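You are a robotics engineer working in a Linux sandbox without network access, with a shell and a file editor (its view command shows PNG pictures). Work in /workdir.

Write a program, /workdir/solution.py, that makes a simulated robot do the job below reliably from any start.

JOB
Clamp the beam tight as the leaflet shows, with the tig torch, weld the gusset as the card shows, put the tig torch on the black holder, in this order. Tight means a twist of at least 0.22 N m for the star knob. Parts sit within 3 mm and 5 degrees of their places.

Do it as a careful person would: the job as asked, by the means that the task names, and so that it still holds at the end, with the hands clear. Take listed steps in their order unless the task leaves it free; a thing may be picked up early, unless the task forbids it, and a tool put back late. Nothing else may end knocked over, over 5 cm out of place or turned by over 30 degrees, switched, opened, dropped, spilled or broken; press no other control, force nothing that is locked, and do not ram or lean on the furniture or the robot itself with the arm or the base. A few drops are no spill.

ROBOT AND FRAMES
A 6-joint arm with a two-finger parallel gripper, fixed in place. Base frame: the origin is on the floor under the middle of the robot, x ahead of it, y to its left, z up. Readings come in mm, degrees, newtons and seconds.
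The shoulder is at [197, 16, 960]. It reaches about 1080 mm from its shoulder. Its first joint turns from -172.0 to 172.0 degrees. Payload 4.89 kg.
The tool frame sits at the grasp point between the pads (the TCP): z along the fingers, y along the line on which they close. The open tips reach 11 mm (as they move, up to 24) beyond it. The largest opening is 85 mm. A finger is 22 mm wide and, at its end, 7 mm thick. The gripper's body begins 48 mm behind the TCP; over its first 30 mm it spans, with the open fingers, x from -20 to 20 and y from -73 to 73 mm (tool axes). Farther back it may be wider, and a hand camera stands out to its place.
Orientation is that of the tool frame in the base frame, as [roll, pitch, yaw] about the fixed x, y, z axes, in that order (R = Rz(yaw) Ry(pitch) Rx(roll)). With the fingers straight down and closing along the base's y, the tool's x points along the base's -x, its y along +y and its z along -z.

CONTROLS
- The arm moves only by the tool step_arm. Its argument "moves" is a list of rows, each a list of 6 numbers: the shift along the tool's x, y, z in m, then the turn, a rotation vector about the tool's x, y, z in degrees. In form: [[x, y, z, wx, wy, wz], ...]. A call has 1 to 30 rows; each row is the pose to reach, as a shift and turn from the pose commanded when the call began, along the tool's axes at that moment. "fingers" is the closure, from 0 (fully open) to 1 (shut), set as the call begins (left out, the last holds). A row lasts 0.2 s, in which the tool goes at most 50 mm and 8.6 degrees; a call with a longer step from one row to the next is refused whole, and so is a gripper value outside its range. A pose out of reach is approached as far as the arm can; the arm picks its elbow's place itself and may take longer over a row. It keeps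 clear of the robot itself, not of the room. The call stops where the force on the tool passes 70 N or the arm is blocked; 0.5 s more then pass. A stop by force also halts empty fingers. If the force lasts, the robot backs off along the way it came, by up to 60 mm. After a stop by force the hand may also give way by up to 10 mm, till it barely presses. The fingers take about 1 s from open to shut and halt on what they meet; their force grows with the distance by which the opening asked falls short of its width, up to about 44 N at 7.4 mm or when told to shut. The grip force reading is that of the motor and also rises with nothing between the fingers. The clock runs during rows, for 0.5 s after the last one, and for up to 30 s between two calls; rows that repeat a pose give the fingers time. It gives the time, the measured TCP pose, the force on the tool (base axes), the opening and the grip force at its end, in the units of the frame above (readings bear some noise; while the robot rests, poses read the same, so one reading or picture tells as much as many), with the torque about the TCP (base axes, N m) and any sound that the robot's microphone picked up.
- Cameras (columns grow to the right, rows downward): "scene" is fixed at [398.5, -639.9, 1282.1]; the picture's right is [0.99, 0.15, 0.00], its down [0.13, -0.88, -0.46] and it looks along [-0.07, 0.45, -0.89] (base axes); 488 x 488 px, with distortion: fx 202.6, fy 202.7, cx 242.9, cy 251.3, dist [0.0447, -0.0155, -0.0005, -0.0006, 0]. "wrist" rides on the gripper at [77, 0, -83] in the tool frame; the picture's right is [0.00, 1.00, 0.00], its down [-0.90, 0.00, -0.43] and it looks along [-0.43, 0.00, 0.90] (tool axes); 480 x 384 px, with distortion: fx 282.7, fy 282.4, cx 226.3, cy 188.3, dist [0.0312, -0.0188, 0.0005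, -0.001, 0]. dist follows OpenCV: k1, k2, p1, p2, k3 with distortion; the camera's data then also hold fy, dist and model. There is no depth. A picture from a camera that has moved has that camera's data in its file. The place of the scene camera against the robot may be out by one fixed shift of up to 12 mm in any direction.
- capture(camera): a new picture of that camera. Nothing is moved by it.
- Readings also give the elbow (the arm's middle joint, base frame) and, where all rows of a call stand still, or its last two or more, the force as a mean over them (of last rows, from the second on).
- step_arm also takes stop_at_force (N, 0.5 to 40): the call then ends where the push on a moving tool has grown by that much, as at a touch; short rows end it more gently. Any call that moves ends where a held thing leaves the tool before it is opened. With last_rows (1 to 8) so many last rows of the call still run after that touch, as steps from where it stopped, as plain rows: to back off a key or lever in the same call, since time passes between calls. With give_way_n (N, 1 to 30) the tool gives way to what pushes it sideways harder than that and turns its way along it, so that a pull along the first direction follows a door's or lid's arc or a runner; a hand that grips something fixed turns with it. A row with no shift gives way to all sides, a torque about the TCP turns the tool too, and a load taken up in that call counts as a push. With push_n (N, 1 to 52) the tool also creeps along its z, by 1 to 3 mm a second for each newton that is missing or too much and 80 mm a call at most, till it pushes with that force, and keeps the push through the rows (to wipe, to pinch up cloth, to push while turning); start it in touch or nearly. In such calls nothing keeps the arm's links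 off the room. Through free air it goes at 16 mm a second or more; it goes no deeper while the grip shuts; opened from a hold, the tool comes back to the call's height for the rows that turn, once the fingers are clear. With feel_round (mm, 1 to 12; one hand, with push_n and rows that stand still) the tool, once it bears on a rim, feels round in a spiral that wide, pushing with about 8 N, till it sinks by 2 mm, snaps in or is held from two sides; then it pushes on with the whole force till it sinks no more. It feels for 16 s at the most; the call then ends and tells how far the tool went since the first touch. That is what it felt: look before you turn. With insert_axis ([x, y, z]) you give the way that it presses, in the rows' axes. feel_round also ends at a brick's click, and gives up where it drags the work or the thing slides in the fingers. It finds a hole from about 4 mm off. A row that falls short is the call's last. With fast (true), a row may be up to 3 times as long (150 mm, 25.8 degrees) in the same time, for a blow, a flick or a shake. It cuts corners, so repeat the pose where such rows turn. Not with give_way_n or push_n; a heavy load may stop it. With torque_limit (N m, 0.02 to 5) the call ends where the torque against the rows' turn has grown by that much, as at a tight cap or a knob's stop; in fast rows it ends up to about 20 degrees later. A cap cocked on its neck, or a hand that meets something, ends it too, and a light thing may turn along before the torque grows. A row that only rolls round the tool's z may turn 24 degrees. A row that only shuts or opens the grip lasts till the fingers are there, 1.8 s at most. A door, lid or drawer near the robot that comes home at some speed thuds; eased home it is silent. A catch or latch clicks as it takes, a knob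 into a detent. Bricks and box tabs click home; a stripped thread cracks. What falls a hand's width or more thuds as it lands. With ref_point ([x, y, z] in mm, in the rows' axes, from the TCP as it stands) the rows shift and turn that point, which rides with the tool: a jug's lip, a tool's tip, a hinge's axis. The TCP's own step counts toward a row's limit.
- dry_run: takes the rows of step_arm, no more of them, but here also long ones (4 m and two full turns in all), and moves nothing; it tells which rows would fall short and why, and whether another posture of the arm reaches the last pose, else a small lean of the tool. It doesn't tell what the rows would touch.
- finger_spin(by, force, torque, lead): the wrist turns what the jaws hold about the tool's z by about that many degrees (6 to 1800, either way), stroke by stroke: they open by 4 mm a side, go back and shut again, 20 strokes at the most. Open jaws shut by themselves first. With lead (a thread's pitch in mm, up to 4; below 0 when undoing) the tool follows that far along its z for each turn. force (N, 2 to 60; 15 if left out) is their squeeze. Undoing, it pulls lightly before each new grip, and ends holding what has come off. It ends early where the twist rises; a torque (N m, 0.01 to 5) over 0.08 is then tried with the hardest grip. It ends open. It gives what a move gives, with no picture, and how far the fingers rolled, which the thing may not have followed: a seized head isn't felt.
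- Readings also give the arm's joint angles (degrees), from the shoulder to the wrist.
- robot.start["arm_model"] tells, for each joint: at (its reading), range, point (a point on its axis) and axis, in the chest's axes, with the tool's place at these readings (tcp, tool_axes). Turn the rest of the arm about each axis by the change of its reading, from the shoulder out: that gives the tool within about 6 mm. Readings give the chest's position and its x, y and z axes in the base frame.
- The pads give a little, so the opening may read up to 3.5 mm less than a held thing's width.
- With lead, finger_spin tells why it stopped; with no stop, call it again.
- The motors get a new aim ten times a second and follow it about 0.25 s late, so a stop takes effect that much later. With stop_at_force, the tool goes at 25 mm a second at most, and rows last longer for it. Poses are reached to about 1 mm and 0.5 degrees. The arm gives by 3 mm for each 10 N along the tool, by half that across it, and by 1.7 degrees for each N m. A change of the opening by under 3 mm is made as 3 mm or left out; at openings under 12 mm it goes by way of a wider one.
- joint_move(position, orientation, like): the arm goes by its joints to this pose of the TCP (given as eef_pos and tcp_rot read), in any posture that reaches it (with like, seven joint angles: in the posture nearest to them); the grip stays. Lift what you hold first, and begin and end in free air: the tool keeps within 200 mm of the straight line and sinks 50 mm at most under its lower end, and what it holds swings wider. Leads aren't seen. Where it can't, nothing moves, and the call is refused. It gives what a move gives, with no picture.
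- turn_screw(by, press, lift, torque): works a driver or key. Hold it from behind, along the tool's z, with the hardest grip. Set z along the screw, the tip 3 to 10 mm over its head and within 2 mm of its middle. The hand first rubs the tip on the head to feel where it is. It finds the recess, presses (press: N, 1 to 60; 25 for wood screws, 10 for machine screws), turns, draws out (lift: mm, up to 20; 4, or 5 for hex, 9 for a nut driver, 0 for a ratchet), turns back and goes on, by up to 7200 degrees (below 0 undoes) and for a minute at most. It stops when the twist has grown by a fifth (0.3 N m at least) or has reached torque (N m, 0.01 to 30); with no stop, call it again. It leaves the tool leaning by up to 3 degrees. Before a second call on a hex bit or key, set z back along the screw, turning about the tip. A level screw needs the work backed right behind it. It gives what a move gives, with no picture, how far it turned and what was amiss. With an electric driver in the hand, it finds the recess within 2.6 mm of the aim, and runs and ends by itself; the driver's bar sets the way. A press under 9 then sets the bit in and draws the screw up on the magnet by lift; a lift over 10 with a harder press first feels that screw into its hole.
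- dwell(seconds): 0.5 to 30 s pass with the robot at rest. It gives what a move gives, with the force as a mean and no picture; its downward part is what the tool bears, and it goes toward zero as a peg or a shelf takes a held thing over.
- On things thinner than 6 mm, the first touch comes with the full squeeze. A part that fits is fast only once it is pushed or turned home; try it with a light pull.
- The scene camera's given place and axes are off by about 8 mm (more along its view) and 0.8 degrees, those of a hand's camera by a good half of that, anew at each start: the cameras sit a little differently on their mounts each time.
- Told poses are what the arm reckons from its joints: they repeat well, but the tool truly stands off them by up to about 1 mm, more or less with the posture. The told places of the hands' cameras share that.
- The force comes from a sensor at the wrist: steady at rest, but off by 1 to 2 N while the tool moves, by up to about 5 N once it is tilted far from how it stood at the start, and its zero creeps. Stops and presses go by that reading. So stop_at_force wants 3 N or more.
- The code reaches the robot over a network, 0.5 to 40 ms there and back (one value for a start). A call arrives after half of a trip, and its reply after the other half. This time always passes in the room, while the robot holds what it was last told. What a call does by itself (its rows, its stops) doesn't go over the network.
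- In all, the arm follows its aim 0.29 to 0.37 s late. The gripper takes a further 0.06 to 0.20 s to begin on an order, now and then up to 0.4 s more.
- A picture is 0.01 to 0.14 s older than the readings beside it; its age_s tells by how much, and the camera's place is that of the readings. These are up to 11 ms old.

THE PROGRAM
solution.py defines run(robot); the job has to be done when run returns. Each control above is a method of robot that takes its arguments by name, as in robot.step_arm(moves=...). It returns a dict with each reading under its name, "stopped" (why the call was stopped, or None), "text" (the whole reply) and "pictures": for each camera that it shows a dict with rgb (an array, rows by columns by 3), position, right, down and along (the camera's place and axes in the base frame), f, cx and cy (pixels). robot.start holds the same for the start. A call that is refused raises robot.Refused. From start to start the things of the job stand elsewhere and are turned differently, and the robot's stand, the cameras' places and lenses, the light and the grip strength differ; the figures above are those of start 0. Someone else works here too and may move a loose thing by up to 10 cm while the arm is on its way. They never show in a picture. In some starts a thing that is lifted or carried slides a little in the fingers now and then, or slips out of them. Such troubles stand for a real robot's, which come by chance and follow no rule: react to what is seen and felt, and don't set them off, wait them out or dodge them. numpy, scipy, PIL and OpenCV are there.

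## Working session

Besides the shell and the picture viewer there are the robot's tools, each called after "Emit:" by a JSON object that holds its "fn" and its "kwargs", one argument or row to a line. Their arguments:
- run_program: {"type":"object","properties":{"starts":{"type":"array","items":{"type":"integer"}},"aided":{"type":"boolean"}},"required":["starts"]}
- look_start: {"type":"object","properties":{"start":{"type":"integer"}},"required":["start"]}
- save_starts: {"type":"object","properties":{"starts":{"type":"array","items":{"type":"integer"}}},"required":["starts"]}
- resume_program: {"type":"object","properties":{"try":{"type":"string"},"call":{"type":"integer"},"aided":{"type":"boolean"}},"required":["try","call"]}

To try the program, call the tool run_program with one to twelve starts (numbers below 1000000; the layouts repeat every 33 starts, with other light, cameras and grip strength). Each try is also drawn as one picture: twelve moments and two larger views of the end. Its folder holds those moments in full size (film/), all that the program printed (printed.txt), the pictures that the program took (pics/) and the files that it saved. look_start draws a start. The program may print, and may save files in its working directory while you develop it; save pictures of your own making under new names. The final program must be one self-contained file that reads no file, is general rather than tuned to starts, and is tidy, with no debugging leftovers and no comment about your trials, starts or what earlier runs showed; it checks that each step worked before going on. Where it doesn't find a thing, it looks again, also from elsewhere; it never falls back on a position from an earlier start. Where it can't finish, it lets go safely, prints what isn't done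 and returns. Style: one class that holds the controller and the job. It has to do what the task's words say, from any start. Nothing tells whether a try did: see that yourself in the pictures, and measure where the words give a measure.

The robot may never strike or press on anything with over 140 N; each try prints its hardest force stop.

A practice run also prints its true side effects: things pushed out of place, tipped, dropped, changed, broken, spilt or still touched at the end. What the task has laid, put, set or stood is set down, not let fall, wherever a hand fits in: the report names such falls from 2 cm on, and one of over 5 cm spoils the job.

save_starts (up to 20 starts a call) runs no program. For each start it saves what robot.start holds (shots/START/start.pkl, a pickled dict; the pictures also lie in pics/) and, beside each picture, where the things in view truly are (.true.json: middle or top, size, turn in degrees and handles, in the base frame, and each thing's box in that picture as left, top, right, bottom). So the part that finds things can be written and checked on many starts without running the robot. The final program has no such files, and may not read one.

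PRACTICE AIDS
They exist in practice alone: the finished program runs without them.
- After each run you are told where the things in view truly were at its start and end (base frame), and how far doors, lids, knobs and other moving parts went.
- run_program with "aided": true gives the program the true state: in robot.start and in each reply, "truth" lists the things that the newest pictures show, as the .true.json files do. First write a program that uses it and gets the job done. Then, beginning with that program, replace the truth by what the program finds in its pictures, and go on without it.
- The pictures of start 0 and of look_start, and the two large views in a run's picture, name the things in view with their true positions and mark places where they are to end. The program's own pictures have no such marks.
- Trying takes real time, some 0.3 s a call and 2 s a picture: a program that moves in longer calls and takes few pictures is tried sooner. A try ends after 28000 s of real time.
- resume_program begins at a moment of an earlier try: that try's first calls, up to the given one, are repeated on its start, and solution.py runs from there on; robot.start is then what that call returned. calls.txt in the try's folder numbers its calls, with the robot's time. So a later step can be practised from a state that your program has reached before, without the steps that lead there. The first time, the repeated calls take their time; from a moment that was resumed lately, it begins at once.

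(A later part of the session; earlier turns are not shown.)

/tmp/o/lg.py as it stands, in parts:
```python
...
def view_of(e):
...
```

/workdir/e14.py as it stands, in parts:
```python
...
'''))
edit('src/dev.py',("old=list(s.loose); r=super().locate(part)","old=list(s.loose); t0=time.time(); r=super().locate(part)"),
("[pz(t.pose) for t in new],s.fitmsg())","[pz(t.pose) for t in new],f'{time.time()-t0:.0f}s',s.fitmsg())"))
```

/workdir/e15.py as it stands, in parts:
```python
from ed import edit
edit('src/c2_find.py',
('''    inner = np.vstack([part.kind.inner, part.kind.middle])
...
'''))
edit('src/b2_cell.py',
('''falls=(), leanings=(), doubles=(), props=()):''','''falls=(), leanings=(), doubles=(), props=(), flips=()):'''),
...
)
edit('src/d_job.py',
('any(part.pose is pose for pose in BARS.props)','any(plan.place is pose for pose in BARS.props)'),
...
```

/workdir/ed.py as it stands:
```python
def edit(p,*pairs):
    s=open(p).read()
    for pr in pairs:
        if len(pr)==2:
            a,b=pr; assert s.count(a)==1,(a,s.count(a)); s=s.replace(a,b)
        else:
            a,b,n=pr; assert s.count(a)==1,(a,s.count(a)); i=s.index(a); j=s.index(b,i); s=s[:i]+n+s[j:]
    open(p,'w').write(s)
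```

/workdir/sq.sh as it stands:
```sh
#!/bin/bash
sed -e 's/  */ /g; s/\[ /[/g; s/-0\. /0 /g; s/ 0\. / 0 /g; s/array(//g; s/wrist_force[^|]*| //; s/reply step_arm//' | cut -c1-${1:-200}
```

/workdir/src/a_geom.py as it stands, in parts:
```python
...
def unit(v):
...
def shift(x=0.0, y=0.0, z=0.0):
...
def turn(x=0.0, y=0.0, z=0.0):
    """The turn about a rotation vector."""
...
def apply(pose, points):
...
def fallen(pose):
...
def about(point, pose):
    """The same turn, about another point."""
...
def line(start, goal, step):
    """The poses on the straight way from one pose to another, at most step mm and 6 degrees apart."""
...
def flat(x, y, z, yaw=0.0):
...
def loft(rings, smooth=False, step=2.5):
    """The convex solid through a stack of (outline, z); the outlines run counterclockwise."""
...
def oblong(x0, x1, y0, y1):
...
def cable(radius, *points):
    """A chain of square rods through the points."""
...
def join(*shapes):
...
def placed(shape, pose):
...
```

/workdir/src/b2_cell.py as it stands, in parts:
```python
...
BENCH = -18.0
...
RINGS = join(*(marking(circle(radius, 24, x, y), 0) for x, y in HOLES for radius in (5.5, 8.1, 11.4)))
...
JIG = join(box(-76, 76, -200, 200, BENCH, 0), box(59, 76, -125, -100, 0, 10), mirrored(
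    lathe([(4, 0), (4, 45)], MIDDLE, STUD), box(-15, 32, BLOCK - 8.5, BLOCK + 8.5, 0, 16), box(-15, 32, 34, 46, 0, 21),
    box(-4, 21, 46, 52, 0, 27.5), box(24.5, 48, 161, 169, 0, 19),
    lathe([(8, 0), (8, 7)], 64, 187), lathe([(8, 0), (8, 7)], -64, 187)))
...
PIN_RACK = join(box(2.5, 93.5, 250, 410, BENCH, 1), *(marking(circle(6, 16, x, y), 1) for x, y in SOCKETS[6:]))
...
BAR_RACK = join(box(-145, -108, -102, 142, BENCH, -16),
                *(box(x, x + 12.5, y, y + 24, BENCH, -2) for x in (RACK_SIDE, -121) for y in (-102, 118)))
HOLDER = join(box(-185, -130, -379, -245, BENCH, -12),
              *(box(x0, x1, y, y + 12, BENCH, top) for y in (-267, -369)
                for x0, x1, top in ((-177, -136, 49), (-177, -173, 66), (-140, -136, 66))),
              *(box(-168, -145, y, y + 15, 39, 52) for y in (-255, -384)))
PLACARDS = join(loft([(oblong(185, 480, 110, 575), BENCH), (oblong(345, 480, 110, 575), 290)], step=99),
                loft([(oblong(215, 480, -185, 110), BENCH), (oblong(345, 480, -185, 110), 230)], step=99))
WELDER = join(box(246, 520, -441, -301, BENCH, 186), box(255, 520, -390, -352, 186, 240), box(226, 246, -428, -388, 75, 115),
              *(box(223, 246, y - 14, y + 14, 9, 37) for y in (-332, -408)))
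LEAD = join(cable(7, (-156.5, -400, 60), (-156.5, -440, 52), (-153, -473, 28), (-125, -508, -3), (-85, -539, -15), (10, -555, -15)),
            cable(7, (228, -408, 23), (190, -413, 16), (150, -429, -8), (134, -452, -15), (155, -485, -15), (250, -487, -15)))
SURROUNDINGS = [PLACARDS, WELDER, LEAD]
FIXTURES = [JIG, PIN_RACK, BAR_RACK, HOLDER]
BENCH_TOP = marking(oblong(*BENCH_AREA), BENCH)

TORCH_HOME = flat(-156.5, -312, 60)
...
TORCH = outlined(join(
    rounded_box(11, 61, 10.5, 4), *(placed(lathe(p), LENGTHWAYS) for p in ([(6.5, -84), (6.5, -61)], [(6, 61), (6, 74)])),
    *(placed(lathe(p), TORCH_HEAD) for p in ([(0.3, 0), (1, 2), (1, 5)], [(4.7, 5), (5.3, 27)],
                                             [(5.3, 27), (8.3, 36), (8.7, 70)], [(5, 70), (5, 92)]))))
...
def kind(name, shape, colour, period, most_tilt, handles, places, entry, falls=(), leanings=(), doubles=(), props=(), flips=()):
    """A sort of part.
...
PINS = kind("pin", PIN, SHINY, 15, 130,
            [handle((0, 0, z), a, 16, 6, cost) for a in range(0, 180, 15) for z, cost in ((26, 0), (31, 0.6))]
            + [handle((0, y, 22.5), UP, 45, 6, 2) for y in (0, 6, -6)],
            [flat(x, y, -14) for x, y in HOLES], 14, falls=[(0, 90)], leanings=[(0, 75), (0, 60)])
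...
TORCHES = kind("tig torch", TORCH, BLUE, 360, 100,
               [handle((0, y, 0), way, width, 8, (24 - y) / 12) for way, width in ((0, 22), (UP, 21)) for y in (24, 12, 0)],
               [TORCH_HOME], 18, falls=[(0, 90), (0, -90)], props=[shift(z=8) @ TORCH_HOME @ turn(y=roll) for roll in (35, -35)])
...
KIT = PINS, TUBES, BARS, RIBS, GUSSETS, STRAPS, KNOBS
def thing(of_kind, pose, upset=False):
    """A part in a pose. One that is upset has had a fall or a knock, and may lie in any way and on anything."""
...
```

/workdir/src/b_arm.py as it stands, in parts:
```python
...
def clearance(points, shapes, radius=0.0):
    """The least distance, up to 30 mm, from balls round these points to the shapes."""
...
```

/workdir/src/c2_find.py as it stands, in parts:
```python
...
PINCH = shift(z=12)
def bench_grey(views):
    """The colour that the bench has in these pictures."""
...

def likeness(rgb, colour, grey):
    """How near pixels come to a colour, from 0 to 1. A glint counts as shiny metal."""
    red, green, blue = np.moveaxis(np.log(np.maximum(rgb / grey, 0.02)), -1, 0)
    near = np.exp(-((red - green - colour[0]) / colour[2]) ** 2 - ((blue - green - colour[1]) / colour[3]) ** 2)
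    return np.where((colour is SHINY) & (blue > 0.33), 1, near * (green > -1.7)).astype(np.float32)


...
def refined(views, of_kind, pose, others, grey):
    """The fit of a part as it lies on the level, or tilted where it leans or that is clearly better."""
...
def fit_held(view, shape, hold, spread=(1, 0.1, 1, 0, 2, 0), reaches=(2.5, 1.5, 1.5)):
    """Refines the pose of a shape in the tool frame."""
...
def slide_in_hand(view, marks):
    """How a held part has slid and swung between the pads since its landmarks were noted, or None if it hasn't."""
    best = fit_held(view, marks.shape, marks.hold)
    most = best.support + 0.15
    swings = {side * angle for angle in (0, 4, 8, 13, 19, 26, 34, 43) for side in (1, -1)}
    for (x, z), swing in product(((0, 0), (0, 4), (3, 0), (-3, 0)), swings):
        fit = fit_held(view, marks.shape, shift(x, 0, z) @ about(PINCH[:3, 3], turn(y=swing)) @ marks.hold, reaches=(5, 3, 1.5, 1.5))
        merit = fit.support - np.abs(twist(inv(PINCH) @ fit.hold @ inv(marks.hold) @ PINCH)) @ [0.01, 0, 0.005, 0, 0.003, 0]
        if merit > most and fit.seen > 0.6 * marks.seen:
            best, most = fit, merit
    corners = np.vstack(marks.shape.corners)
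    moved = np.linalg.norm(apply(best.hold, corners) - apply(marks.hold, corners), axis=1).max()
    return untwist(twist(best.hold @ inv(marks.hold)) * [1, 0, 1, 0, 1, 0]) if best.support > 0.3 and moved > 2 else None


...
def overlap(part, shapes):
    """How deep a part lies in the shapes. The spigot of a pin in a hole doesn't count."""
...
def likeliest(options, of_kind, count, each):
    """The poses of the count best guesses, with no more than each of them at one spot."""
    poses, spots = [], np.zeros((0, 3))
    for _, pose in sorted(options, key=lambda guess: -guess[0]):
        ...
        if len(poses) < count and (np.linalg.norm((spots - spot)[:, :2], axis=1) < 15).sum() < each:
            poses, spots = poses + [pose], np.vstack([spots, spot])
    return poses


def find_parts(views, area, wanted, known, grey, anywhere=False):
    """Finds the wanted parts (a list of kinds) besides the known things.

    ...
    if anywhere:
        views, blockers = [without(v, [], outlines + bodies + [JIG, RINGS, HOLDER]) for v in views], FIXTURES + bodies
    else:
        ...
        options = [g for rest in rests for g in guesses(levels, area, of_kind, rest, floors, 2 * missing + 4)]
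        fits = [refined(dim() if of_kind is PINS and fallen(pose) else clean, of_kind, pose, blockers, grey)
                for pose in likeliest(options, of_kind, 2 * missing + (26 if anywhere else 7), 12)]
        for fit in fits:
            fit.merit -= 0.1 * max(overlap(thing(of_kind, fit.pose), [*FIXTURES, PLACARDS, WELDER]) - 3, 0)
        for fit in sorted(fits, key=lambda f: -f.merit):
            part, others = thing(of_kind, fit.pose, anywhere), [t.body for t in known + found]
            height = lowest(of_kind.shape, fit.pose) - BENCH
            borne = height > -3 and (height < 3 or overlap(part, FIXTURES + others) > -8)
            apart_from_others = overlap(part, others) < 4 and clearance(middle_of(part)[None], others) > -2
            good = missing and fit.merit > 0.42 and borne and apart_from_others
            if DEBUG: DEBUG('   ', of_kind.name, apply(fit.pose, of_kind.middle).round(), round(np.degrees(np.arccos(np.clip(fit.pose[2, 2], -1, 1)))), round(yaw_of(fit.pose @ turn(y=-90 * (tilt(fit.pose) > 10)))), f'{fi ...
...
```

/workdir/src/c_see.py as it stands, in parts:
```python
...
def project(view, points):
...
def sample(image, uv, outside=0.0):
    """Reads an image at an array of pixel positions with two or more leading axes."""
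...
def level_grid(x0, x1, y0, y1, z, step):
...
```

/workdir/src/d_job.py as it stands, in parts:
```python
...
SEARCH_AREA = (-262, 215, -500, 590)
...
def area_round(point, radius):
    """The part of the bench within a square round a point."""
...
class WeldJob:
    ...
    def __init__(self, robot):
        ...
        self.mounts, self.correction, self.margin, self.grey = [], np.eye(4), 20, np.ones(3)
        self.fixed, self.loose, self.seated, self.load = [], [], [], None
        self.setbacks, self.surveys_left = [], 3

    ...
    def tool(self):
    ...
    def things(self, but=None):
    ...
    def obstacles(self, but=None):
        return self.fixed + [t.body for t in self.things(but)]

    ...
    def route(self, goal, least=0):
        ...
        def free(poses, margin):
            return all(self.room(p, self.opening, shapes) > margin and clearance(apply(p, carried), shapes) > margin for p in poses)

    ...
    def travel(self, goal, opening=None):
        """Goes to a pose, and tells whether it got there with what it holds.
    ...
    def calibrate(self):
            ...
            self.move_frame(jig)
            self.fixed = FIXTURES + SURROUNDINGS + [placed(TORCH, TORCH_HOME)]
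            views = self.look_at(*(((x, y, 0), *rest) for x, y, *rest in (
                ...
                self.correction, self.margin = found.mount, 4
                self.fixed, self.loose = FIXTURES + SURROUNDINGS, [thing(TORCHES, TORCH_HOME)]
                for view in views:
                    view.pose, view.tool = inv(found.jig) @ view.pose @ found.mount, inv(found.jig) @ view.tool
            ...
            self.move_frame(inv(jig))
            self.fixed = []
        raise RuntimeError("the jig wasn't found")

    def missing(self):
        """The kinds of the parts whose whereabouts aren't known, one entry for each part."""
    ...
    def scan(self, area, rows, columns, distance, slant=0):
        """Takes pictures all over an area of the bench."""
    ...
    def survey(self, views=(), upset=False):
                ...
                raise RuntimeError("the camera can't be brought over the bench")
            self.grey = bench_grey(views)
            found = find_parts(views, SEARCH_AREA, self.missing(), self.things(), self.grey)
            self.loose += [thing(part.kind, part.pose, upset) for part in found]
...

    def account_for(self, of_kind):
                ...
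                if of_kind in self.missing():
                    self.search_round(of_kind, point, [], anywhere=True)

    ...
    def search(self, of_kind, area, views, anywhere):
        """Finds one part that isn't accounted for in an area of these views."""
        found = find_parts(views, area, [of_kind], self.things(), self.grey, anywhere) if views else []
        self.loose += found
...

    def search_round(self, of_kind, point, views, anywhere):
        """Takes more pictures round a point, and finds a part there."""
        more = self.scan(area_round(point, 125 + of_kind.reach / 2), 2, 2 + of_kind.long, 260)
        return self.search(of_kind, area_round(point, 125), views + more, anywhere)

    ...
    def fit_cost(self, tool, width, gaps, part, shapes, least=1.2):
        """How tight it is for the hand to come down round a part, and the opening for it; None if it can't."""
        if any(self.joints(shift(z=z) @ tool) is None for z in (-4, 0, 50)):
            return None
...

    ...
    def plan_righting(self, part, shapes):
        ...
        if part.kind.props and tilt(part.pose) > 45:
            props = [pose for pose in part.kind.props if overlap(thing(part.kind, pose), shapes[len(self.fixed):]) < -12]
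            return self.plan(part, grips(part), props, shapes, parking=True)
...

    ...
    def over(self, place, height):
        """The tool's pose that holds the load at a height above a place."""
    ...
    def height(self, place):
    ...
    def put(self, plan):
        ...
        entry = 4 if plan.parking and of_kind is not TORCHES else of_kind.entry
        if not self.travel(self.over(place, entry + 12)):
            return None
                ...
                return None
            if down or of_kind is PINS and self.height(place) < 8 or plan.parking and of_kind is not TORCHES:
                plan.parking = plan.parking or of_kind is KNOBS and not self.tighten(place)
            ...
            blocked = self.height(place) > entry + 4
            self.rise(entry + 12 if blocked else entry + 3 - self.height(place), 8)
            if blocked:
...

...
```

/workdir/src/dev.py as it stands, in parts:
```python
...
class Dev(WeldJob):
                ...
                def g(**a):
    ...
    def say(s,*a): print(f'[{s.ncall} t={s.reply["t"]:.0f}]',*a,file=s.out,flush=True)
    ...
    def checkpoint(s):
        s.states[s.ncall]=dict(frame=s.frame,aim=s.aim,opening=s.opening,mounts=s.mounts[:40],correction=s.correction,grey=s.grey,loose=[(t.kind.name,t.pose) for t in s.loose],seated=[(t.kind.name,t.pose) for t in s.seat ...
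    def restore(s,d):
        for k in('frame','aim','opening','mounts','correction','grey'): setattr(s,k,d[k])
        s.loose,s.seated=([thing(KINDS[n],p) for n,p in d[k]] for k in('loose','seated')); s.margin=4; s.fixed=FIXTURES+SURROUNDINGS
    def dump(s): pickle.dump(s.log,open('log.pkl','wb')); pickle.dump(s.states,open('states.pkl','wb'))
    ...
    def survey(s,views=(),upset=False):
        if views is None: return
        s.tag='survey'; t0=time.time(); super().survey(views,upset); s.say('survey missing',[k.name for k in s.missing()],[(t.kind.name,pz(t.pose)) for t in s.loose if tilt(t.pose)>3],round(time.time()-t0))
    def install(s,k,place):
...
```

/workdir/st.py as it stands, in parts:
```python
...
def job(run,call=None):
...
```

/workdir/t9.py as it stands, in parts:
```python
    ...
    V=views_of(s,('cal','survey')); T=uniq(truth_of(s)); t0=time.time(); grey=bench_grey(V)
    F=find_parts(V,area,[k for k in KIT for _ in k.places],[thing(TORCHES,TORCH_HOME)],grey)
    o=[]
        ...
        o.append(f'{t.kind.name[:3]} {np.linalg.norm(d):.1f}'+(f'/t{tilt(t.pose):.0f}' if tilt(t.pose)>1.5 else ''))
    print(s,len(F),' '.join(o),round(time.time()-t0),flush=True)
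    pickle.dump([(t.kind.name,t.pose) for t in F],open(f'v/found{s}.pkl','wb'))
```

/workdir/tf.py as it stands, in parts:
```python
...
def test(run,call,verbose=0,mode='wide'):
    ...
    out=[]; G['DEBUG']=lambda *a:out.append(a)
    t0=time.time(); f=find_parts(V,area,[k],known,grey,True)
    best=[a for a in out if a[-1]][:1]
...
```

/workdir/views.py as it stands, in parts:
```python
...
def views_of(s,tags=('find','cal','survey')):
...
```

```bash
cd /workdir && cat > e16.py <<'E'
from ed import edit
edit('src/b2_cell.py',
("PLACARDS = join(","WELDER =","""CARD = loft([(oblong(215, 480, -185, 110), BENCH), (oblong(345, 480, -185, 110), 230)], step=99)
LEAFLET = loft([(oblong(-3, 300, -235, 235), 0), (oblong(150, 300, -235, 235), 305)], step=99)
"""),
("LEAD = join(","BENCH_TOP","""EARTH_LEAD = cable(4, (76, -112, 4), (103, -120, -6), (128, -135, -11), (143, -150, -14), (154, -175, -14),
                   (168, -270, -14), (179, -300, -4), (186, -315, 4), (197, -328, 15), (225, -332, 23))
TORCH_LEAD = join(cable(7, (-156.5, -400, 60), (-156.5, -440, 52), (-153, -473, 28), (-125, -508, -3), (-85, -539, -15), (10, -555, -15)),
                  cable(7, (228, -408, 23), (190, -413, 16), (150, -429, -8), (134, -452, -15), (155, -485, -15), (250, -487, -15)))
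FIXTURES = [JIG, PIN_RACK, BAR_RACK, HOLDER, CARD, WELDER, EARTH_LEAD]
"""))
edit('src/c2_find.py',
("def likeness(",'''def leaflet_in(views):
    """The leaflet's shape, stood on the line behind the pin rack where the bench turns into white paper."""
    poses = [flat(x, 355, BENCH, yaw) for x in range(130, 280, 2) for yaw in range(-8, 9)]
    strips = np.array([apply(pose, [[(x, y, 0) for y in range(-160, 161, 10)] for x in (-3, 4)]) for pose in poses])
    rise, count = 0, 20
    for view in views:
        uv = project(view, strips)
        light, shown = sample(view.image, uv).mean(3), sample(view.free, uv).min(1)
        rise, count = rise + (shown * (light[:, 1] - light[:, 0])).sum(1), count + shown.sum(1)
    return placed(LEAFLET, poses[np.argmax(rise / count)])


def likeness('''),
("    swings = {side","        merit = fit.support -",'''    swings = {side * angle for angle in (0, 4, 8, 13, 19, 26, 34, 43) for side in (1, -1)}
    down = unit(-view.tool[2, :3] * [1, 0, 1])
    for way, swing in product([(3, 0, 0), (-3, 0, 0), *np.outer((0, 4, 8, 12, 16), down)], swings):
        fit = fit_held(view, marks.shape, shift(*way) @ about(PINCH[:3, 3], turn(y=swing)) @ marks.hold, reaches=(5, 3, 1.5, 1.5))
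'''),
('''    """The poses of the count best guesses, with no more than each of them at one spot."""''',
 '''    """The poses of the count best guesses, no more than each at one spot. The best fallen ones also end for end."""'''),
("spots, spot])\n    return poses","spots, spot])\n    return poses + [about(spot, turn(z=180)) @ pose for pose, spot in zip(poses[:5], spots) if fallen(pose)]"),
("def find_parts(views, area, wanted, known, grey, anywhere=False):","def find_parts(views, area, wanted, known, fixtures, grey, anywhere=False):"),
("[JIG, RINGS, HOLDER]) for v in views], FIXTURES + bodies","[JIG, RINGS, HOLDER]) for v in views], fixtures + bodies"),
("            fit.merit -= 0.1 * max(overlap(thing(of_kind, fit.pose), [*FIXTURES, PLACARDS, WELDER]) - 3, 0)",
 "            fit.merit = fit.merit * fit.seen / (fit.seen + 12) - 0.1 * max(overlap(thing(of_kind, fit.pose), fixtures) - 3, 0)"),
("overlap(part, FIXTURES + others) > -8","overlap(part, fixtures + others) > -8"),
("missing and fit.merit > 0.42 and","missing and fit.merit > 0.4 and"))
edit('src/d_job.py',
("self.fixed, self.loose, self.seated, self.load = [], [], [], None","self.fixed, self.loose, self.seated, self.load = [], [], [], None"),
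("        return self.fixed + [t.body for t in self.things(but)]","        return self.fixed + [TORCH_LEAD] * bool(self.fixed) + [t.body for t in self.things(but)]"),
("self.fixed = FIXTURES + SURROUNDINGS + [placed(TORCH, TORCH_HOME)]",
 "self.fixed, self.loose = FIXTURES + [placed(LEAFLET, shift(165, 355, BENCH))], [thing(TORCHES, TORCH_HOME)]"),
("                self.fixed, self.loose = FIXTURES + SURROUNDINGS, [thing(TORCHES, TORCH_HOME)]\n",""),
("            self.fixed = []\n","            self.fixed, self.loose = [], []\n"),
("            self.grey = bench_grey(views)\n            found = find_parts(views, SEARCH_AREA, self.missing(), self.things(), self.grey)",
 "            self.grey, self.fixed = bench_grey(views), FIXTURES + [leaflet_in(views)]\n            found = find_parts(views, SEARCH_AREA, self.missing(), self.things(), self.fixed, self.grey)"),
("self.things(), self.grey, anywhere) if views","self.things(), self.fixed, self.grey, anywhere) if views"),
('''        """Takes more pictures round a point, and finds a part there."""
        more = self.scan(area_round(point, 125 + of_kind.reach / 2), 2, 2 + of_kind.long, 260)
        return self.search(of_kind, area_round(point, 125), views + more, anywhere)''',
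'''        """Takes more pictures round a point and finds a part there; one that isn't known to be upset first on the bench."""
        views = views + self.scan(area_round(point, 125 + of_kind.reach / 2), 2, 2 + of_kind.long, 260)
        found = None if upset else self.search(of_kind, area_round(point, 125), views, anywhere=False)
        return found or self.search(of_kind, area_round(point, 125), views, anywhere=True)'''),
("def search_round(self, of_kind, point, views, anywhere):","def search_round(self, of_kind, point, views, upset):"),
("[], anywhere=True)","[], upset=True)"),
("overlap(thing(part.kind, pose), shapes[len(self.fixed):]) < -12","overlap(thing(part.kind, pose), [t.body for t in self.things(but=part)]) < -12"),
("and clearance(apply(p, carried), shapes) > margin for p in poses)","and clearance(apply(p, carried), shapes) > 2 * margin for p in poses)"),
("self.travel(self.over(place, entry + 12))","self.travel(self.over(place, entry + 20))"),
("self.rise(entry + 12 if blocked","self.rise(entry + 12 if blocked"),
("            if down or of_kind is PINS and self.height(place) < 8 or","            if down or self.height(place) < min(0.55 * entry, 13.5) or"),
)
edit('src/dev.py',("s.fixed=FIXTURES+SURROUNDINGS","s.fixed=FIXTURES+[d['leaflet']] if 'leaflet' in d else FIXTURES+[placed(LEAFLET,shift(188,355,BENCH))]"),
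("grey=s.grey,loose","grey=s.grey,leaflet=s.fixed[-1],loose"),
("s.say('survey missing',","s.say('survey missing',s.fixed[-1].corners[0][[0,3],0],"))
for f in('st.py','tp.py'):
    t=open(f).read().replace("FIXTURES+SURROUNDINGS","FIXTURES+[d.get('leaflet') or placed(LEAFLET,shift(188,355,BENCH))]" if f=='st.py' else "FIXTURES+[placed(LEAFLET,shift(188,355,BENCH))]"); open(f,'w').write(t)
edit('tf.py',("known,grey,True","known,job(run).fixed,grey,True"))
edit('t9.py',("TORCH_HOME)],grey","TORCH_HOME)],FIXTURES+[leaflet_in(V)],grey"),("print(s,len(F),","print(s,leaflet_in(V).corners[0][[0,3],0].round(),len(F),"))
E
python3 e16.py && cat mk.sh st.py lg.py | head -50
```

```text
#!/bin/bash
cd /workdir/src; cat a_geom.py b_arm.py b2_cell.py c_see.py c2_find.py d_job.py "$@" > ../solution.py; cd ..; python3 -c "import solution"
from lg import *
import time
np.set_printoptions(suppress=True,precision=1,linewidth=200)
KINDS={k.name:k for k in KIT+(TORCHES,)}
def pz(p): return np.r_[p[:3,3],yaw_of(p),tilt(p)]
def job(run,call=None):
    S=pickle.load(open(f'runs/{run}/states.pkl','rb')); d=S[call or max(S)]
    s=WeldJob(Record(start=dict(eef_pos=[0,0,0],tcp_rot=[180,0,0])))
    for k in('frame','aim','opening','mounts','correction','grey'): setattr(s,k,d[k])
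    s.loose,s.seated=([thing(KINDS[n],p) for n,p in d[k]] for k in('loose','seated')); s.margin=4; s.fixed=FIXTURES+[d.get('leaflet') or placed(LEAFLET,shift(188,355,BENCH))]
    return s
from off import *
globals().update({k:v for k,v in load_src('a_geom','b_arm','b2_cell','c_see','c2_find','d_job').items() if k!='__name__'})
def view_of(e):
    p=e['pic']; v=Record(image=straightened(p),f=p['f'],centre=np.array([p['cx'],p['cy']]),pose=e['pose'],tool=e['tool'],opening=e['opening'],tag=e['tag'],call=e['call'],hold=e['hold'],truth=e['truth'],frame=e['frame'])
    v.edges=v.image; v.free=free_mask(v,4); return v
def logviews(run,pat=''):
    import re
    return [view_of(e) for e in pickle.load(open(f'/workdir/runs/{run}/log.pkl','rb')) if re.search(pat,e['tag'])]
def rect(v,o,ex,ey,w,h,res,tick=10):
    X,Y=np.meshgrid(np.arange(0,w,res),np.arange(0,h,res)); P=np.array(o)+X[...,None]*np.array(ex)+Y[...,None]*np.array(ey)
    im=cv2.remap(v.image,project(v,P).astype(np.float32),None,cv2.INTER_CUBIC); im=(np.clip(im*0.8,0,1)**0.7*255).astype(np.uint8)[...,::-1].copy()
    for a in np.arange(0,w,tick):
        cv2.putText(im,f'{(np.array(o)+a*np.array(ex))@np.abs(ex):.0f}',(int(a/res),10),0,.33,(0,0,255),1)
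        for b in np.arange(0,h,tick): cv2.circle(im,(int(a/res),int(b/res)),1,(0,255,0),-1)
    for b in np.arange(tick,h,tick): cv2.putText(im,f'{(np.array(o)+b*np.array(ey))@np.abs(ey):.0f}',(0,int(b/res)),0,.33,(0,0,255),1)
    return im
def draw(v,shape,pose,im,scale,off,col=(0,255,0)):
    rel=inv(v.pose)@pose; s=shape.samples; eye=inv(rel)[:3,3]
    a,b=(((eye-s[:,:3])*s[:,k:k+3]).sum(1)>0 for k in(6,9))
    s=s[(a!=b)|(a&b&(s[:,12]==0))]; s=s[~hidden(s[:,:3],eye,shape.solids)]
    for u in (pixels(v,apply(rel,s[:,:3]))-off+0.5)*scale-0.5:
        if np.abs(u).max()<5000: cv2.circle(im,tuple(int(k) for k in (u*16).round()),14,col,-1,cv2.LINE_AA,4)
def crop(v,p,half,size=300):
    c=project(v,p); h=int(half*v.f/apply(inv(v.pose),p)[2]); off=np.round(c).astype(int)-h
    im=cv2.getRectSubPix(v.image,(2*h+1,2*h+1),tuple(map(float,off+h))); sc=size/(2*h+1)
    return np.clip(cv2.resize(im,(size,size),interpolation=cv2.INTER_CUBIC)*190,0,255).astype(np.uint8)[...,::-1].copy(),sc,off
def grid(ims,cols,out='/workdir/v/a.png'):
    h=max(i.shape[0] for i in ims); w=max(i.shape[1] for i in ims)
    M=np.zeros((h*((len(ims)+cols-1)//cols),w*cols,3),np.uint8)
    for k,i in enumerate(ims): M[k//cols*h:k//cols*h+i.shape[0],k%cols*w:k%cols*w+i.shape[1]]=i
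    cv2.imwrite(out,M)
```

```bash
cd /workdir && export OMP_NUM_THREADS=1 && cat > e17.py <<'E'
from ed import edit
edit('src/b2_cell.py',("CARD, WELDER, EARTH_LEAD]","CARD, WELDER, EARTH_LEAD, TORCH_LEAD]"))
edit('src/d_job.py',("self.fixed + [TORCH_LEAD] * bool(self.fixed) + [t.body","self.fixed + [t.body"),("for z in (-4, 0, 50))","for z in (-4, 0, 52))"))
E
python3 e17.py && ./mk.sh dev.py && ./par.sh t9.py && (python3 tf.py 2 030_start136:243:close 030_start136:161:close 030_start136:259:close 029_start47:153:close > /tmp/a.txt & python3 tf.py 2 029_start42:569:close 029_start54:92:close 030_start132:122 030_start145:614:close > /tmp/b.txt; wait; cat /tmp/a.txt /tmp/b.txt)
```

```text
2 [185. 177.] 15 str 0.6 str 0.9 sta 0.2 sta 0.5 gus 0.6 squ 0.4 fla 0.4 rib 0.6 rib 0.4 pin 0.5 pin 0.2 pin 0.7 pin 0.2 pin 0.5 pin 2.1/t90 14
31 [251. 227.] 15 str 1.7 str 1.8 sta 1.3 sta 1.4 gus 1.9 squ 1.4 fla 1.6 rib 1.7 rib 1.3 pin 1.3 pin 1.8 pin 1.0 pin 1.2 pin 1.5 pin 1.1/t90 12
0 [252. 186.] 15 str 1.5 str 1.4 sta 1.7 sta 2.3 gus 1.9 squ 2.0 fla 2.1 rib 2.1 rib 2.7 pin 1.9 pin 2.4 pin 2.5 pin 2.7 pin 2.4 pin 2.9 9
10 [171. 187.] 15 str 1.3 str 1.3 sta 0.8 sta 1.6 gus 0.9 squ 7.0 fla 1.0 rib 1.3 rib 0.6 pin 1.4 pin 1.1 pin 1.0 pin 0.5 pin 0.9 pin 2.0/t90 13
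11 [249. 217.] 15 str 1.4 str 1.1 sta 1.6 sta 1.6 gus 1.6 squ 1.8 fla 1.7 rib 1.6 rib 1.5 pin 1.7 pin 1.7 pin 1.8 pin 1.6 pin 1.7 pin 1.3/t90 12
13 [211. 227.] 15 str 1.4 str 1.3 sta 1.7 sta 0.7 gus 0.9 squ 1.2 fla 1.2 rib 0.7 rib 1.0 pin 0.6 pin 1.3 pin 0.9 pin 0.4 pin 0.7 pin 0.8/t90 13
17 [189. 181.] 15 str 0.7 str 1.0 sta 1.3 sta 1.2 gus 0.6 squ 1.3 fla 1.2 rib 0.9 rib 0.9 pin 1.3 pin 0.9 pin 0.9 pin 1.3 pin 0.9 pin 1.1 8
20 [167. 151.] 15 str 0.9 str 1.4 sta 1.3 sta 1.5 gus 0.7 squ 1.3 fla 1.2 rib 1.0 rib 1.0 pin 1.4 pin 1.5 pin 1.2 pin 1.1 pin 1.5 pin 2.4/t82 13
21 [184. 242.] 15 str 0.9 str 1.5 sta 0.8 sta 0.8 gus 1.5 squ 1.0 fla 0.8 rib 1.4 rib 0.7 pin 0.7 pin 1.6 pin 1.5 pin 1.4 pin 1.5 pin 1.6 9
24 [229. 221.] 15 str 1.0 str 0.8 sta 0.6 sta 0.7 gus 1.0 squ 0.9 fla 1.2 rib 0.7 rib 1.1 pin 0.7 pin 1.1 pin 1.1 pin 1.5 pin 1.0 pin 0.6/t90 12
30 [199. 167.] 15 str 1.3 str 1.4 sta 1.5 sta 1.0 gus 0.7 squ 1.0 fla 1.2 rib 1.3 rib 1.3 pin 1.3 pin 1.2 pin 1.1 pin 1.5 pin 1.0 pin 1.2/t90 12
34 [221. 213.] 14 str 1.2 str 1.1 sta 1.4 sta 0.8 gus 1.3 squ 1.6 fla 3.3/t5 rib 1.4 rib 1.5 pin 1.3 pin 1.6 pin 1.3 pin 1.4 pin 1.9 12
36 [176. 242.] 15 str 0.5 str 0.6 sta 0.6 sta 0.5 gus 0.7 squ 1.0 fla 1.5 rib 0.2 rib 0.5 pin 1.4 pin 0.2 pin 0.5 pin 0.6 pin 0.7 pin 0.6 9
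37 [227. 259.] 15 str 1.4 str 0.9 sta 0.6 sta 0.8 gus 1.0 squ 0.8 fla 0.9 rib 0.7 rib 0.5 pin 0.8 pin 0.3 pin 0.7 pin 0.7 pin 0.9 pin 1.0/t90 12
start136 243 close 4 pin true [([127.0, 307.0, -9.0], 90)] found []  1s
    [126. 309. -10.] 90 -105 0.34 0.68 286 0.38 False
    [126. 308.  -9.] 102 73 0.33 0.87 305 0.37 False
start136 161 close 4 pin true [([127.0, 307.0, -9.0], 90)] found [([126.0, 308.0, -10.0], 90)] 0.38 0.68 287 1s
    [126. 308. -10.] 90 -106 0.38 0.68 287 0.43 True
    [126. 308.  -9.] 103 74 0.37 0.87 304 0.42 0
start136 259 close 4 pin true [([127.0, 307.0, -9.0], 90)] found []  1s
    [ 73. 173.   6.] 111 -60 0.24 0.70 204 0.22 False
    [ 69. 174.  12.] 107 -68 0.19 0.67 198 0.21 False
start47 153 close 4 pin true [([-52.0, -121.0, 16.0], 28)] found [([-53.0, -122.0, 16.0], 31)] 0.65 0.63 128 1s
    [ -53. -122.   16.] 31 101 0.65 0.63 128 0.47 True
    [ -65. -115.   18.] 134 -180 0.26 0.74 244 0.31 0
start42 569 close 4 rib true [([9.0, -145.0, 12.0], 0)] found [([9.0, -145.0, 11.0], 4)] 0.78 0.75 54 3s
    [   9. -145.   11.] 4 -90 0.78 0.75 54 0.75 True
    [   9. -145.   11.] 94 -90 0.74 0.76 59 0.71 0
start54 92 close 4 pin true [([60.0, -105.0, 25.0], 0)] found [([59.0, -106.0, 26.0], 0)] 0.72 0.68 141 2s
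    [  59. -106.   26.] 0 0 0.72 0.68 141 0.58 True
    [  60. -105.   25.] 0 8 0.73 0.68 141 0.56 0
start132 122 wide 4 pin true [([-54.0, -20.0, 8.0], 90)] found [([-53.0, -20.0, 7.0], 90)] 0.49 0.87 145 3s
    [-53. -20.   7.] 90 -159 0.49 0.87 145 0.62 True
    [-53. -21.   7.] 81 -157 0.49 0.86 152 0.57 0
start145 614 close 4 tig torch true [([-157.0, -284.0, 50.0], 2)] found [([-157.0, -284.0, 47.0], 0)] 0.54 0.91 532 7s
    [-157. -284.   47.] 0 -1 0.54 0.91 532 0.75 True
    [-157. -284.   48.] 0 -1 0.53 0.91 530 0.73 0
```

```bash
cd /workdir && export OMP_NUM_THREADS=1 && cat > e18.py <<'E'
from ed import edit
edit('src/c2_find.py',
('''    """The poses of the count best guesses, no more than each at one spot. The best fallen ones also end for end."""''','''    """The poses of the count best guesses, with no more than each of them at one spot."""'''),
("    return poses + [about(spot, turn(z=180)) @ pose for pose, spot in zip(poses[:5], spots) if fallen(pose)]","    return poses"),
("        fits = [refined(dim()","        for fit in sorted(fits, key","""
        def rated(pose):
            fit = refined(dim() if of_kind is PINS and fallen(pose) else clean, of_kind, pose, blockers, grey)
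            fit.merit = fit.merit * fit.seen / (fit.seen + 12) - 0.1 * max(overlap(thing(of_kind, fit.pose), fixtures) - 3, 0)
            fit.start = pose
            return fit

        fits = [rated(pose) for pose in likeliest(options, of_kind, 2 * missing + (26 if anywhere else 7), 12)]
        fits += [rated(about(apply(fit.start, of_kind.middle), turn(z=yaw)) @ fit.start)
                 for fit in sorted(fits, key=lambda f: -f.merit)[:3] if fallen(fit.start) and not of_kind.long
                 for yaw in (10, -10, 170, 180, 190)]
"""))
E
python3 e18.py && ./mk.sh dev.py && python3 tf.py 3 030_start136:243:close 030_start136:161:close 030_start136:275:close 030_start136:333:close 030_start136:449:close 030_start132:328:close; cat > t44.py <<'E'
from t7 import *
ims=[]
for s in (0,21,36,31,37,20):
    V=views_of(s,('cal','survey')); g=level_grid(130,300,60,600,BENCH,1.0); tot=np.zeros(g.shape); w=np.zeros(g.shape[:2])+1e-3
    for v in V:
        uv=project(v,g); f=sample(v.free,uv)*(300/np.linalg.norm(g-v.pose[:3,3],axis=2))**6; tot+=f[...,None]*sample(v.image,uv); w+=f
    im=(np.clip(tot/w[...,None]*170,0,255)).astype(np.uint8)[::-1,::-1,::-1].copy(); c=leaflet_in(V).corners[0][[0,3]]
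    cv2.line(im,*[(int(599-p[1]),int(299-p[0])) for p in c],(0,0,255),1); cv2.putText(im,str(s),(3,14),0,.5,(0,255,255),1); ims.append(im)
cv2.imwrite('v/a.png',np.vstack([np.hstack(ims[i:i+3]) for i in range(0,6,3)]))
E
python3 t44.py
```

```text
start136 243 close 4 pin true [([127.0, 307.0, -9.0], 90)] found [([128.0, 307.0, -10.0], 90)] 0.56 0.79 288 2s
    [128. 307. -10.] 90 -114 0.56 0.79 288 0.69 True
    [127. 309. -10.] 90 -103 0.35 0.68 286 0.39 0
    [125. 308.  -4.] 90 -114 0.34 0.67 288 0.39 0
start136 161 close 4 pin true [([127.0, 307.0, -9.0], 90)] found [([128.0, 307.0, -10.0], 90)] 0.57 0.78 288 2s
    [128. 307. -10.] 90 -114 0.57 0.78 288 0.7 True
    [126. 308. -10.] 90 -106 0.38 0.68 287 0.43 0
    [126. 308.  -9.] 103 74 0.37 0.87 304 0.42 0
start136 275 close 4 pin true [([127.0, 307.0, -9.0], 90)] found [([128.0, 307.0, -10.0], 90)] 0.59 0.78 285 2s
    [128. 307. -10.] 90 -114 0.59 0.78 285 0.66 True
    [127. 308. -10.] 90 -119 0.40 0.70 288 0.46 0
    [126. 309. -10.] 90 -105 0.38 0.67 286 0.43 0
start136 333 close 4 pin true [([127.0, 307.0, -9.0], 90)] found [([128.0, 307.0, -10.0], 90)] 0.56 0.78 288 2s
    [128. 307. -10.] 90 -114 0.56 0.78 288 0.69 True
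    [127. 308.  -7.] 99 -111 0.43 0.65 292 0.41 0
    [126. 308. -10.] 90 -106 0.36 0.68 286 0.41 0
start136 449 close 4 pin true [([127.0, 307.0, -9.0], 90)] found [([128.0, 307.0, -10.0], 90)] 0.58 0.79 285 2s
    [128. 307. -10.] 90 -114 0.58 0.79 285 0.71 True
    [128. 307.  -9.] 91 -114 0.58 0.74 284 0.63 0
    [126. 308.  -9.] 103 72 0.34 0.90 301 0.41 0
start132 328 close 4 pin true [([-83.0, 413.0, -10.0], 90)] found []  0s
```

View /workdir/v/a.png

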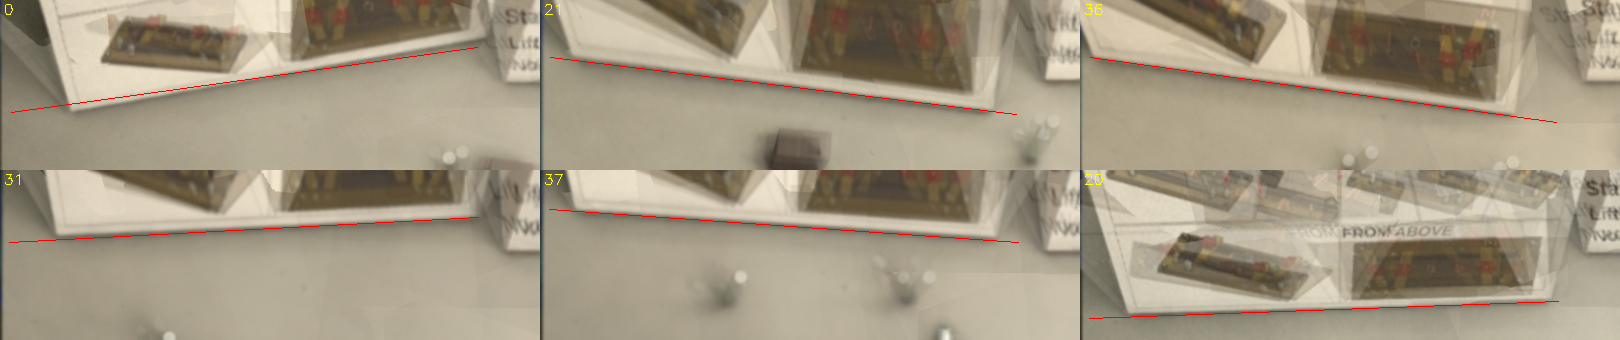

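```bash
cd /workdir && export OMP_NUM_THREADS=1 && sed -i 's/for x in range(130, 280, 2) for yaw in range(-8, 9)/for x in range(130, 290, 2) for yaw in range(-15, 16)/' src/c2_find.py && ./mk.sh dev.py && cat > t45.py <<'E'
from st import *
import glob,os
done={}
for f in sorted(glob.glob('runs/0[23]*_start*/log.pkl'))[::-1]:
    s=int(f.split('start')[1].split('/')[0])%33
    if s in done or '029_' in f or '027_' in f: continue
    L=pickle.load(open(f,'rb')); V=[view_of(e) for e in L[:80] if e['tag']=='survey'][:21]
    if len(V)<15: continue
    leaf=leaflet_in(V); grey=bench_grey(V); done[s]=leaf
    F=find_parts(V+[view_of(e) for e in L if e['tag']=='cal' and abs(e['tool'][2,3])<400][-0:0],SEARCH_AREA,[k for k in KIT for _ in k.places],[thing(TORCHES,TORCH_HOME)],FIXTURES+[leaf],grey)
    print(s,leaf.corners[0][[0,3],0].round(),len(F),end=' | ',flush=True)
    pickle.dump(leaf,open(f'v/leaf{s}.pkl','wb'))
    if len(F)==15: pickle.dump([(t.kind.name,t.pose) for t in F],open(f'v/found{s}.pkl','wb'))
E
python3 t45.py > /tmp/a.txt 2>&1 & python3 t33.py runs/030_* runs/028_* runs/026_* > /tmp/b.txt 2>&1; wait; cat /tmp/a.txt; echo; cat /tmp/b.txt | ./sq.sh 150
```

```text
30 [201. 169.] 15 | 24 [229. 221.] 15 | 22 [245. 229.] 15 | 20 [165. 157.] 15 | 18 [207. 207.] 15 | 13 [209. 225.] 15 | 11 [249. 217.] 15 | 10 [167. 191.] 15 | 7 [244. 194.] 15 | 4 [227. 259.] 15 | 2 [185. 177.] 15 | 0 [258. 176.] 15 | 32 [207. 223.] 15 | 31 [253. 229.] 15 | 29 [196. 262.] 15 | 28 [203. 187.] 15 | 26 [257. 233.] 15 | 25 [209. 185.] 15 | 23 [163. 179.] 15 | 21 [182. 248.] 15 | 1 [223. 215.] 15 | 19 [179. 187.] 15 | 17 [189. 181.] 15 | 14 [205. 221.] 15 | 12 [191. 215.] 15 | 8 [257. 217.] 15 | 6 [211. 227.] 15 | 3 [174. 240.] 15 | 9 [147. 155.] 15 | 5 [181. 205.] 15 | 16 [231. 231.] 15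 | 15 [190. 248.] 15 | 27 [200. 150.] 15 | 
030_start132 228 pin slide [0.7 12.2 0.3] left [-1.7 0.2 1.8] 1 0
030_start132 232 pin slide [5.2 0 -15.5] left [-1. 0.2 1.2] 5 5
030_start132 428 pin slide None left [0. -1.2 3.1] 3 0
030_start132 536 strap slide [0 4.3 -0.4] left [1. -0.2 -0.3] 0 0
030_start134 95 pin slide [1. 13. -1.1] left [-1.7 -0.2 1.2] 1 1
030_start134 100 pin slide [8.4 1.3 -24.1] left [-2.5 -0.4 0 ] 8 4
030_start134 128 pin slide [-3.1 1. 6.1] left [-1.3 -0.7 0.1] 1 1
030_start134 137 pin slide None left [-2.3 -0.4 -0.9] 7 1
030_start134 141 pin slide [3.4 0.8 -13.4] left [1.3 -1.6 -0.1] 9 15
030_start134 145 pin slide None left [1.6 -0.9 0.2] 9 15
030_start134 150 pin slide None left [1.5 0.4 0 ] 8 15
030_start134 154 pin slide None left [2.5 0.7 1.2] 6 15
030_start142 334 pin slide [2.5 2.1 -4.7] left [0 0.1 1.7] 7 5
030_start142 339 pin slide None left [0.3 0.1 1. ] 8 4
030_start142 344 pin slide None left [-0.1 0.3 1.2] 8 4
030_start142 349 pin slide None left [0. 0.6 1. ] 8 4
030_start142 354 pin slide None left [-0.4 0.7 1.5] 8 4
030_start145 498 tig torch slide [-0.5 0.2 3. ] left [0 0.7 1.9] 4 3
030_start145 540 tig torch slide None left [5. 1.6 10. ] 9 1
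030_start145 545 tig torch slide [0.8 8. -4.2] left [14.4 0.8 2.2] 1 4
030_start145 550 tig torch slide None left [13.7 0.1 2.4] 3 1
030_start145 555 tig torch slide None left [14.2 0 2.6] 2 1
030_start145 561 tig torch slide None left [14.2 -0.2 2.6] 2 0
030_start145 566 tig torch slide None left [14. -0.3 1.9] 2 0
030_start145 572 tig torch slide None left [13.8 -0.1 1.9] 2 1
030_start145 577 tig torch slide None left [14.4 0 2.5] 2 0
030_start145 582 tig torch slide None left [14. -0.2 1.9] 2 0
030_start145 588 tig torch slide None left [13.7 0.5 2.3] 2 1
030_start145 592 tig torch slide None left [13.9 0.9 2.4] 2 0
030_start145 594 tig torch slide None left [13.9 0.9 2. ] 2 0
030_start156 242 pin slide [-3.2 0.9 6. ] left [-1.3 -0.2 0.7] 12 6
030_start156 495 tig torch slide [-0.3 0 1.5] left [0.4 -0.9 0.6] 2 1
028_start100 277 rib slide [2.2 -0.4 2.5] left [-2.7 -0.8 4.2] 1 3
028_start103 523 tig torch slide [-1.1 3.9 4.7] left [-0.6 -0.4 -1. ] 5 4
028_start121 280 strap slide [-1.5 1.4 0 ] left [-1.7 0.4 -0.7] 0 0
028_start125 360 tig torch slide [-1.4 3.8 3.5] left [-1.9 0.4 -1.4] 3 4
028_start125 362 tig torch slide [-0.8 0 2.8] left [-2.7 0.9 0.5] 3 3
028_start127 151 pin slide [0.5 15.9 2. ] left [-4.8 0.5 -0.4] 12 2
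028_start127 205 pin slide [0 0.2 -16.7] left [8.7 -1.2 -15.8] 10 15
028_start129 370 gusset slide None left [1.2 1.1 3.1] 0 0
028_start129 431 strap slide [1. 2.5 -0.7] left [1.1 -0.7 -0.6] 0 0
028_start130 249 rib slide [-0.8 3.5 0 ] left [1.9 -1.4 0 ] 1 0
028_start130 264 rib slide [-0.7 0 5.3] left [-2.5 -0.3 2.6] 1 5
028_start131 261 strap slide [-8.1 2.5 26.8] left [-0.7 -0.1 1.4] 26 27
026_start107 278 strap slide [0. 1.8 0.9] left [-0.5 -0.6 0.5] 0 1
026_start112 260 rib slide [-0.3 3.6 -1. ] left [1. -0.6 -0.9] 1 1
026_start112 275 rib slide [-0.1 4.3 -1.6] left [1.3 -0.2 -1.6] 1 2
026_start118 261 rib slide [-0.4 3.6 -0.7] left [0.7 -0.6 -0.7] 0 1
026_start118 276 gusset slide [0.2 1.3 0.9] left [-1. 0.5 2.7] 0 1
026_start118 330 gusset slide None left [-0.9 0.5 3.6] 3 0
026_start119 225 rib slide [-0.2 4. 0.2] left [0.1 -0.6 -0.3] 0 0
584 0.2962797067753256
```

```bash
cd /workdir && export OMP_NUM_THREADS=1 && python3 t41.py 028_start100:277 028_start130:264 028_start127:205 030_start145:540 | sed 's/np.float64//g'; grep -E "^\[(19[0-9]|20[0-9]) " runs/028_start127/dev.txt | grep -v "\]  \. " | ./sq.sh 170;  grep -E "^\[(27[0-9]) " runs/028_start100/dev.txt | grep -v "\]  \. " | ./sq.sh 170
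```

```text
028_start100:277 rib marks 0.86 19 still 0.2
    [((0.67), 19, -4.9, 11.0, -9.3), ((0.66), 18, 2.7, -0.4, 2.5), ((0.64), 19, -0.1, 3.7, -1.1), ((0.64), 19, -2.9, 7.8, -5.1), ((0.48), 19, -4.0, 7.7, -19.2), ((0.47), 19, -2.1, 4.4, -13.3), ((0.46), 19, -1.8, 3.1, -26.7)]
028_start130:264 rib marks 0.9 22 still 0.38
    [((0.84), 22, -4.0, 7.2, -1.9), ((0.79), 21, 0.5, -0.1, 5.3), ((0.79), 21, -2.7, 4.0, 2.6), ((0.58), 22, -0.3, 3.9, -2.5), ((0.58), 20, -3.1, -0.2, 12.4), ((0.54), 22, 0.4, 8.6, -17.9), ((0.54), 22, -2.2, 12.7, -24.8)]
028_start127:205 pin marks 0.69 17 still 0.46
    [((0.79), 17, -0.1, -0.8, -9.6), ((0.66), 17, -3.7, 3.1, -7.2), ((0.58), 14, -3.0, 0.0, -18.5), ((0.56), 10, -3.9, -0.8, -26.2), ((0.53), 10, 3.0, 4.0, -26.2), ((0.52), 16, -2.6, 4.4, 12.9), ((0.5), 17, 0.7, 0.7, 7.5)]
030_start145:540 tig torch marks 0.65 19 still 0.42
    [((0.53), 17, 0.0, 16.1, 9.3), ((0.49), 13, 3.4, 0.1, -4.6), ((0.45), 18, 3.4, 8.0, 4.9), ((0.45), 18, 3.3, 3.9, 4.6), ((0.45), 10, -3.1, -0.2, -13.9), ((0.44), 16, 3.1, 4.1, -4.2), ((0.43), 18, -3.6, 11.8, 2.7)]
[190 t=294] felt at [0. 0 15.9] F [0.9 0.6 0.7] T [-10. 8. 0.]
[190 t=294] lower False [0.3 0.2 11.9 0.1 -0.1 0 ]
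[193 t=298] felt at [-0.2 0.4 16.3] F [0.4 0.7 0.1] T [1. -2. 1.]
[194 t=300] felt at [0.1 0.1 16.2] F [0.4 0.8 0 ] T [0 -4. 2.]
[194 t=300] lower False [-0.5 0 12.2 0.1 -0.1 0 ]
[197 t=303] felt at [0.7 -0.2 16.5] F [0.5 0.2 1. ] T [0 -3. 1.]
[198 t=305] felt at [-0.4 0.1 16.5] F [0.5 0.6 0.5] T [-4. -4. 2.]
[198 t=305] lower False [0.2 0.4 12.5 0.1 -0.1 0 ]
[201 t=308] felt at [0.1 -0.1 16.4] F [0. 0 0.2] T [0 -1. 1.]
[202 t=310] felt at [0. 0 16.4] F [0.1 -0.1 0.4] T [-1. -2. 2.]
[202 t=310] lower False [0.2 0.2 12.4 0.1 -0.1 0 ]
[205 t=314] held [1.9 0 -0.6 0 -9.6 0 ] w 15.5 true [0.5 -1.2 0 ] tilt 10/10 CHANGED
[207 t=318] felt at [0.3 0 3.2] F [-0.1 0.3 0 ] T [-1. 0 1.]
[207 t=318] lower True [0 0.3 -0.8 0 0 -0.1]
[209 t=321] plan pin [-60. 260. -18. -90. 0.] c0.0 lean 0/0 skew 0 open 30/24 0s
[270 t=504] hover rib d[0.1 0.7 0 0. 0 -0.2] sup 0.78 col 0.71 seen 72
[274 t=509] grasped sup 0.86 n 19 w 24.9 true [0.9 -0.4 0.3] tilt 0/0
[275 t=511] take True 24.9 hold dev [0.4 0 0.2 0 0 0 ]
[277 t=517] held [0.1 0 3.7 0 -1.1 0 ] w 24.9 true [0.3 -0.4 0.2] tilt 1/1 CHANGED
[279 t=523] felt at [-0.2 0.1 3.8] F [0.1 0.5 0.6] T [-7. 1. 1.]
[279 t=523] lower True [0.1 0.2 -0.2 0 0 -0.1]
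```

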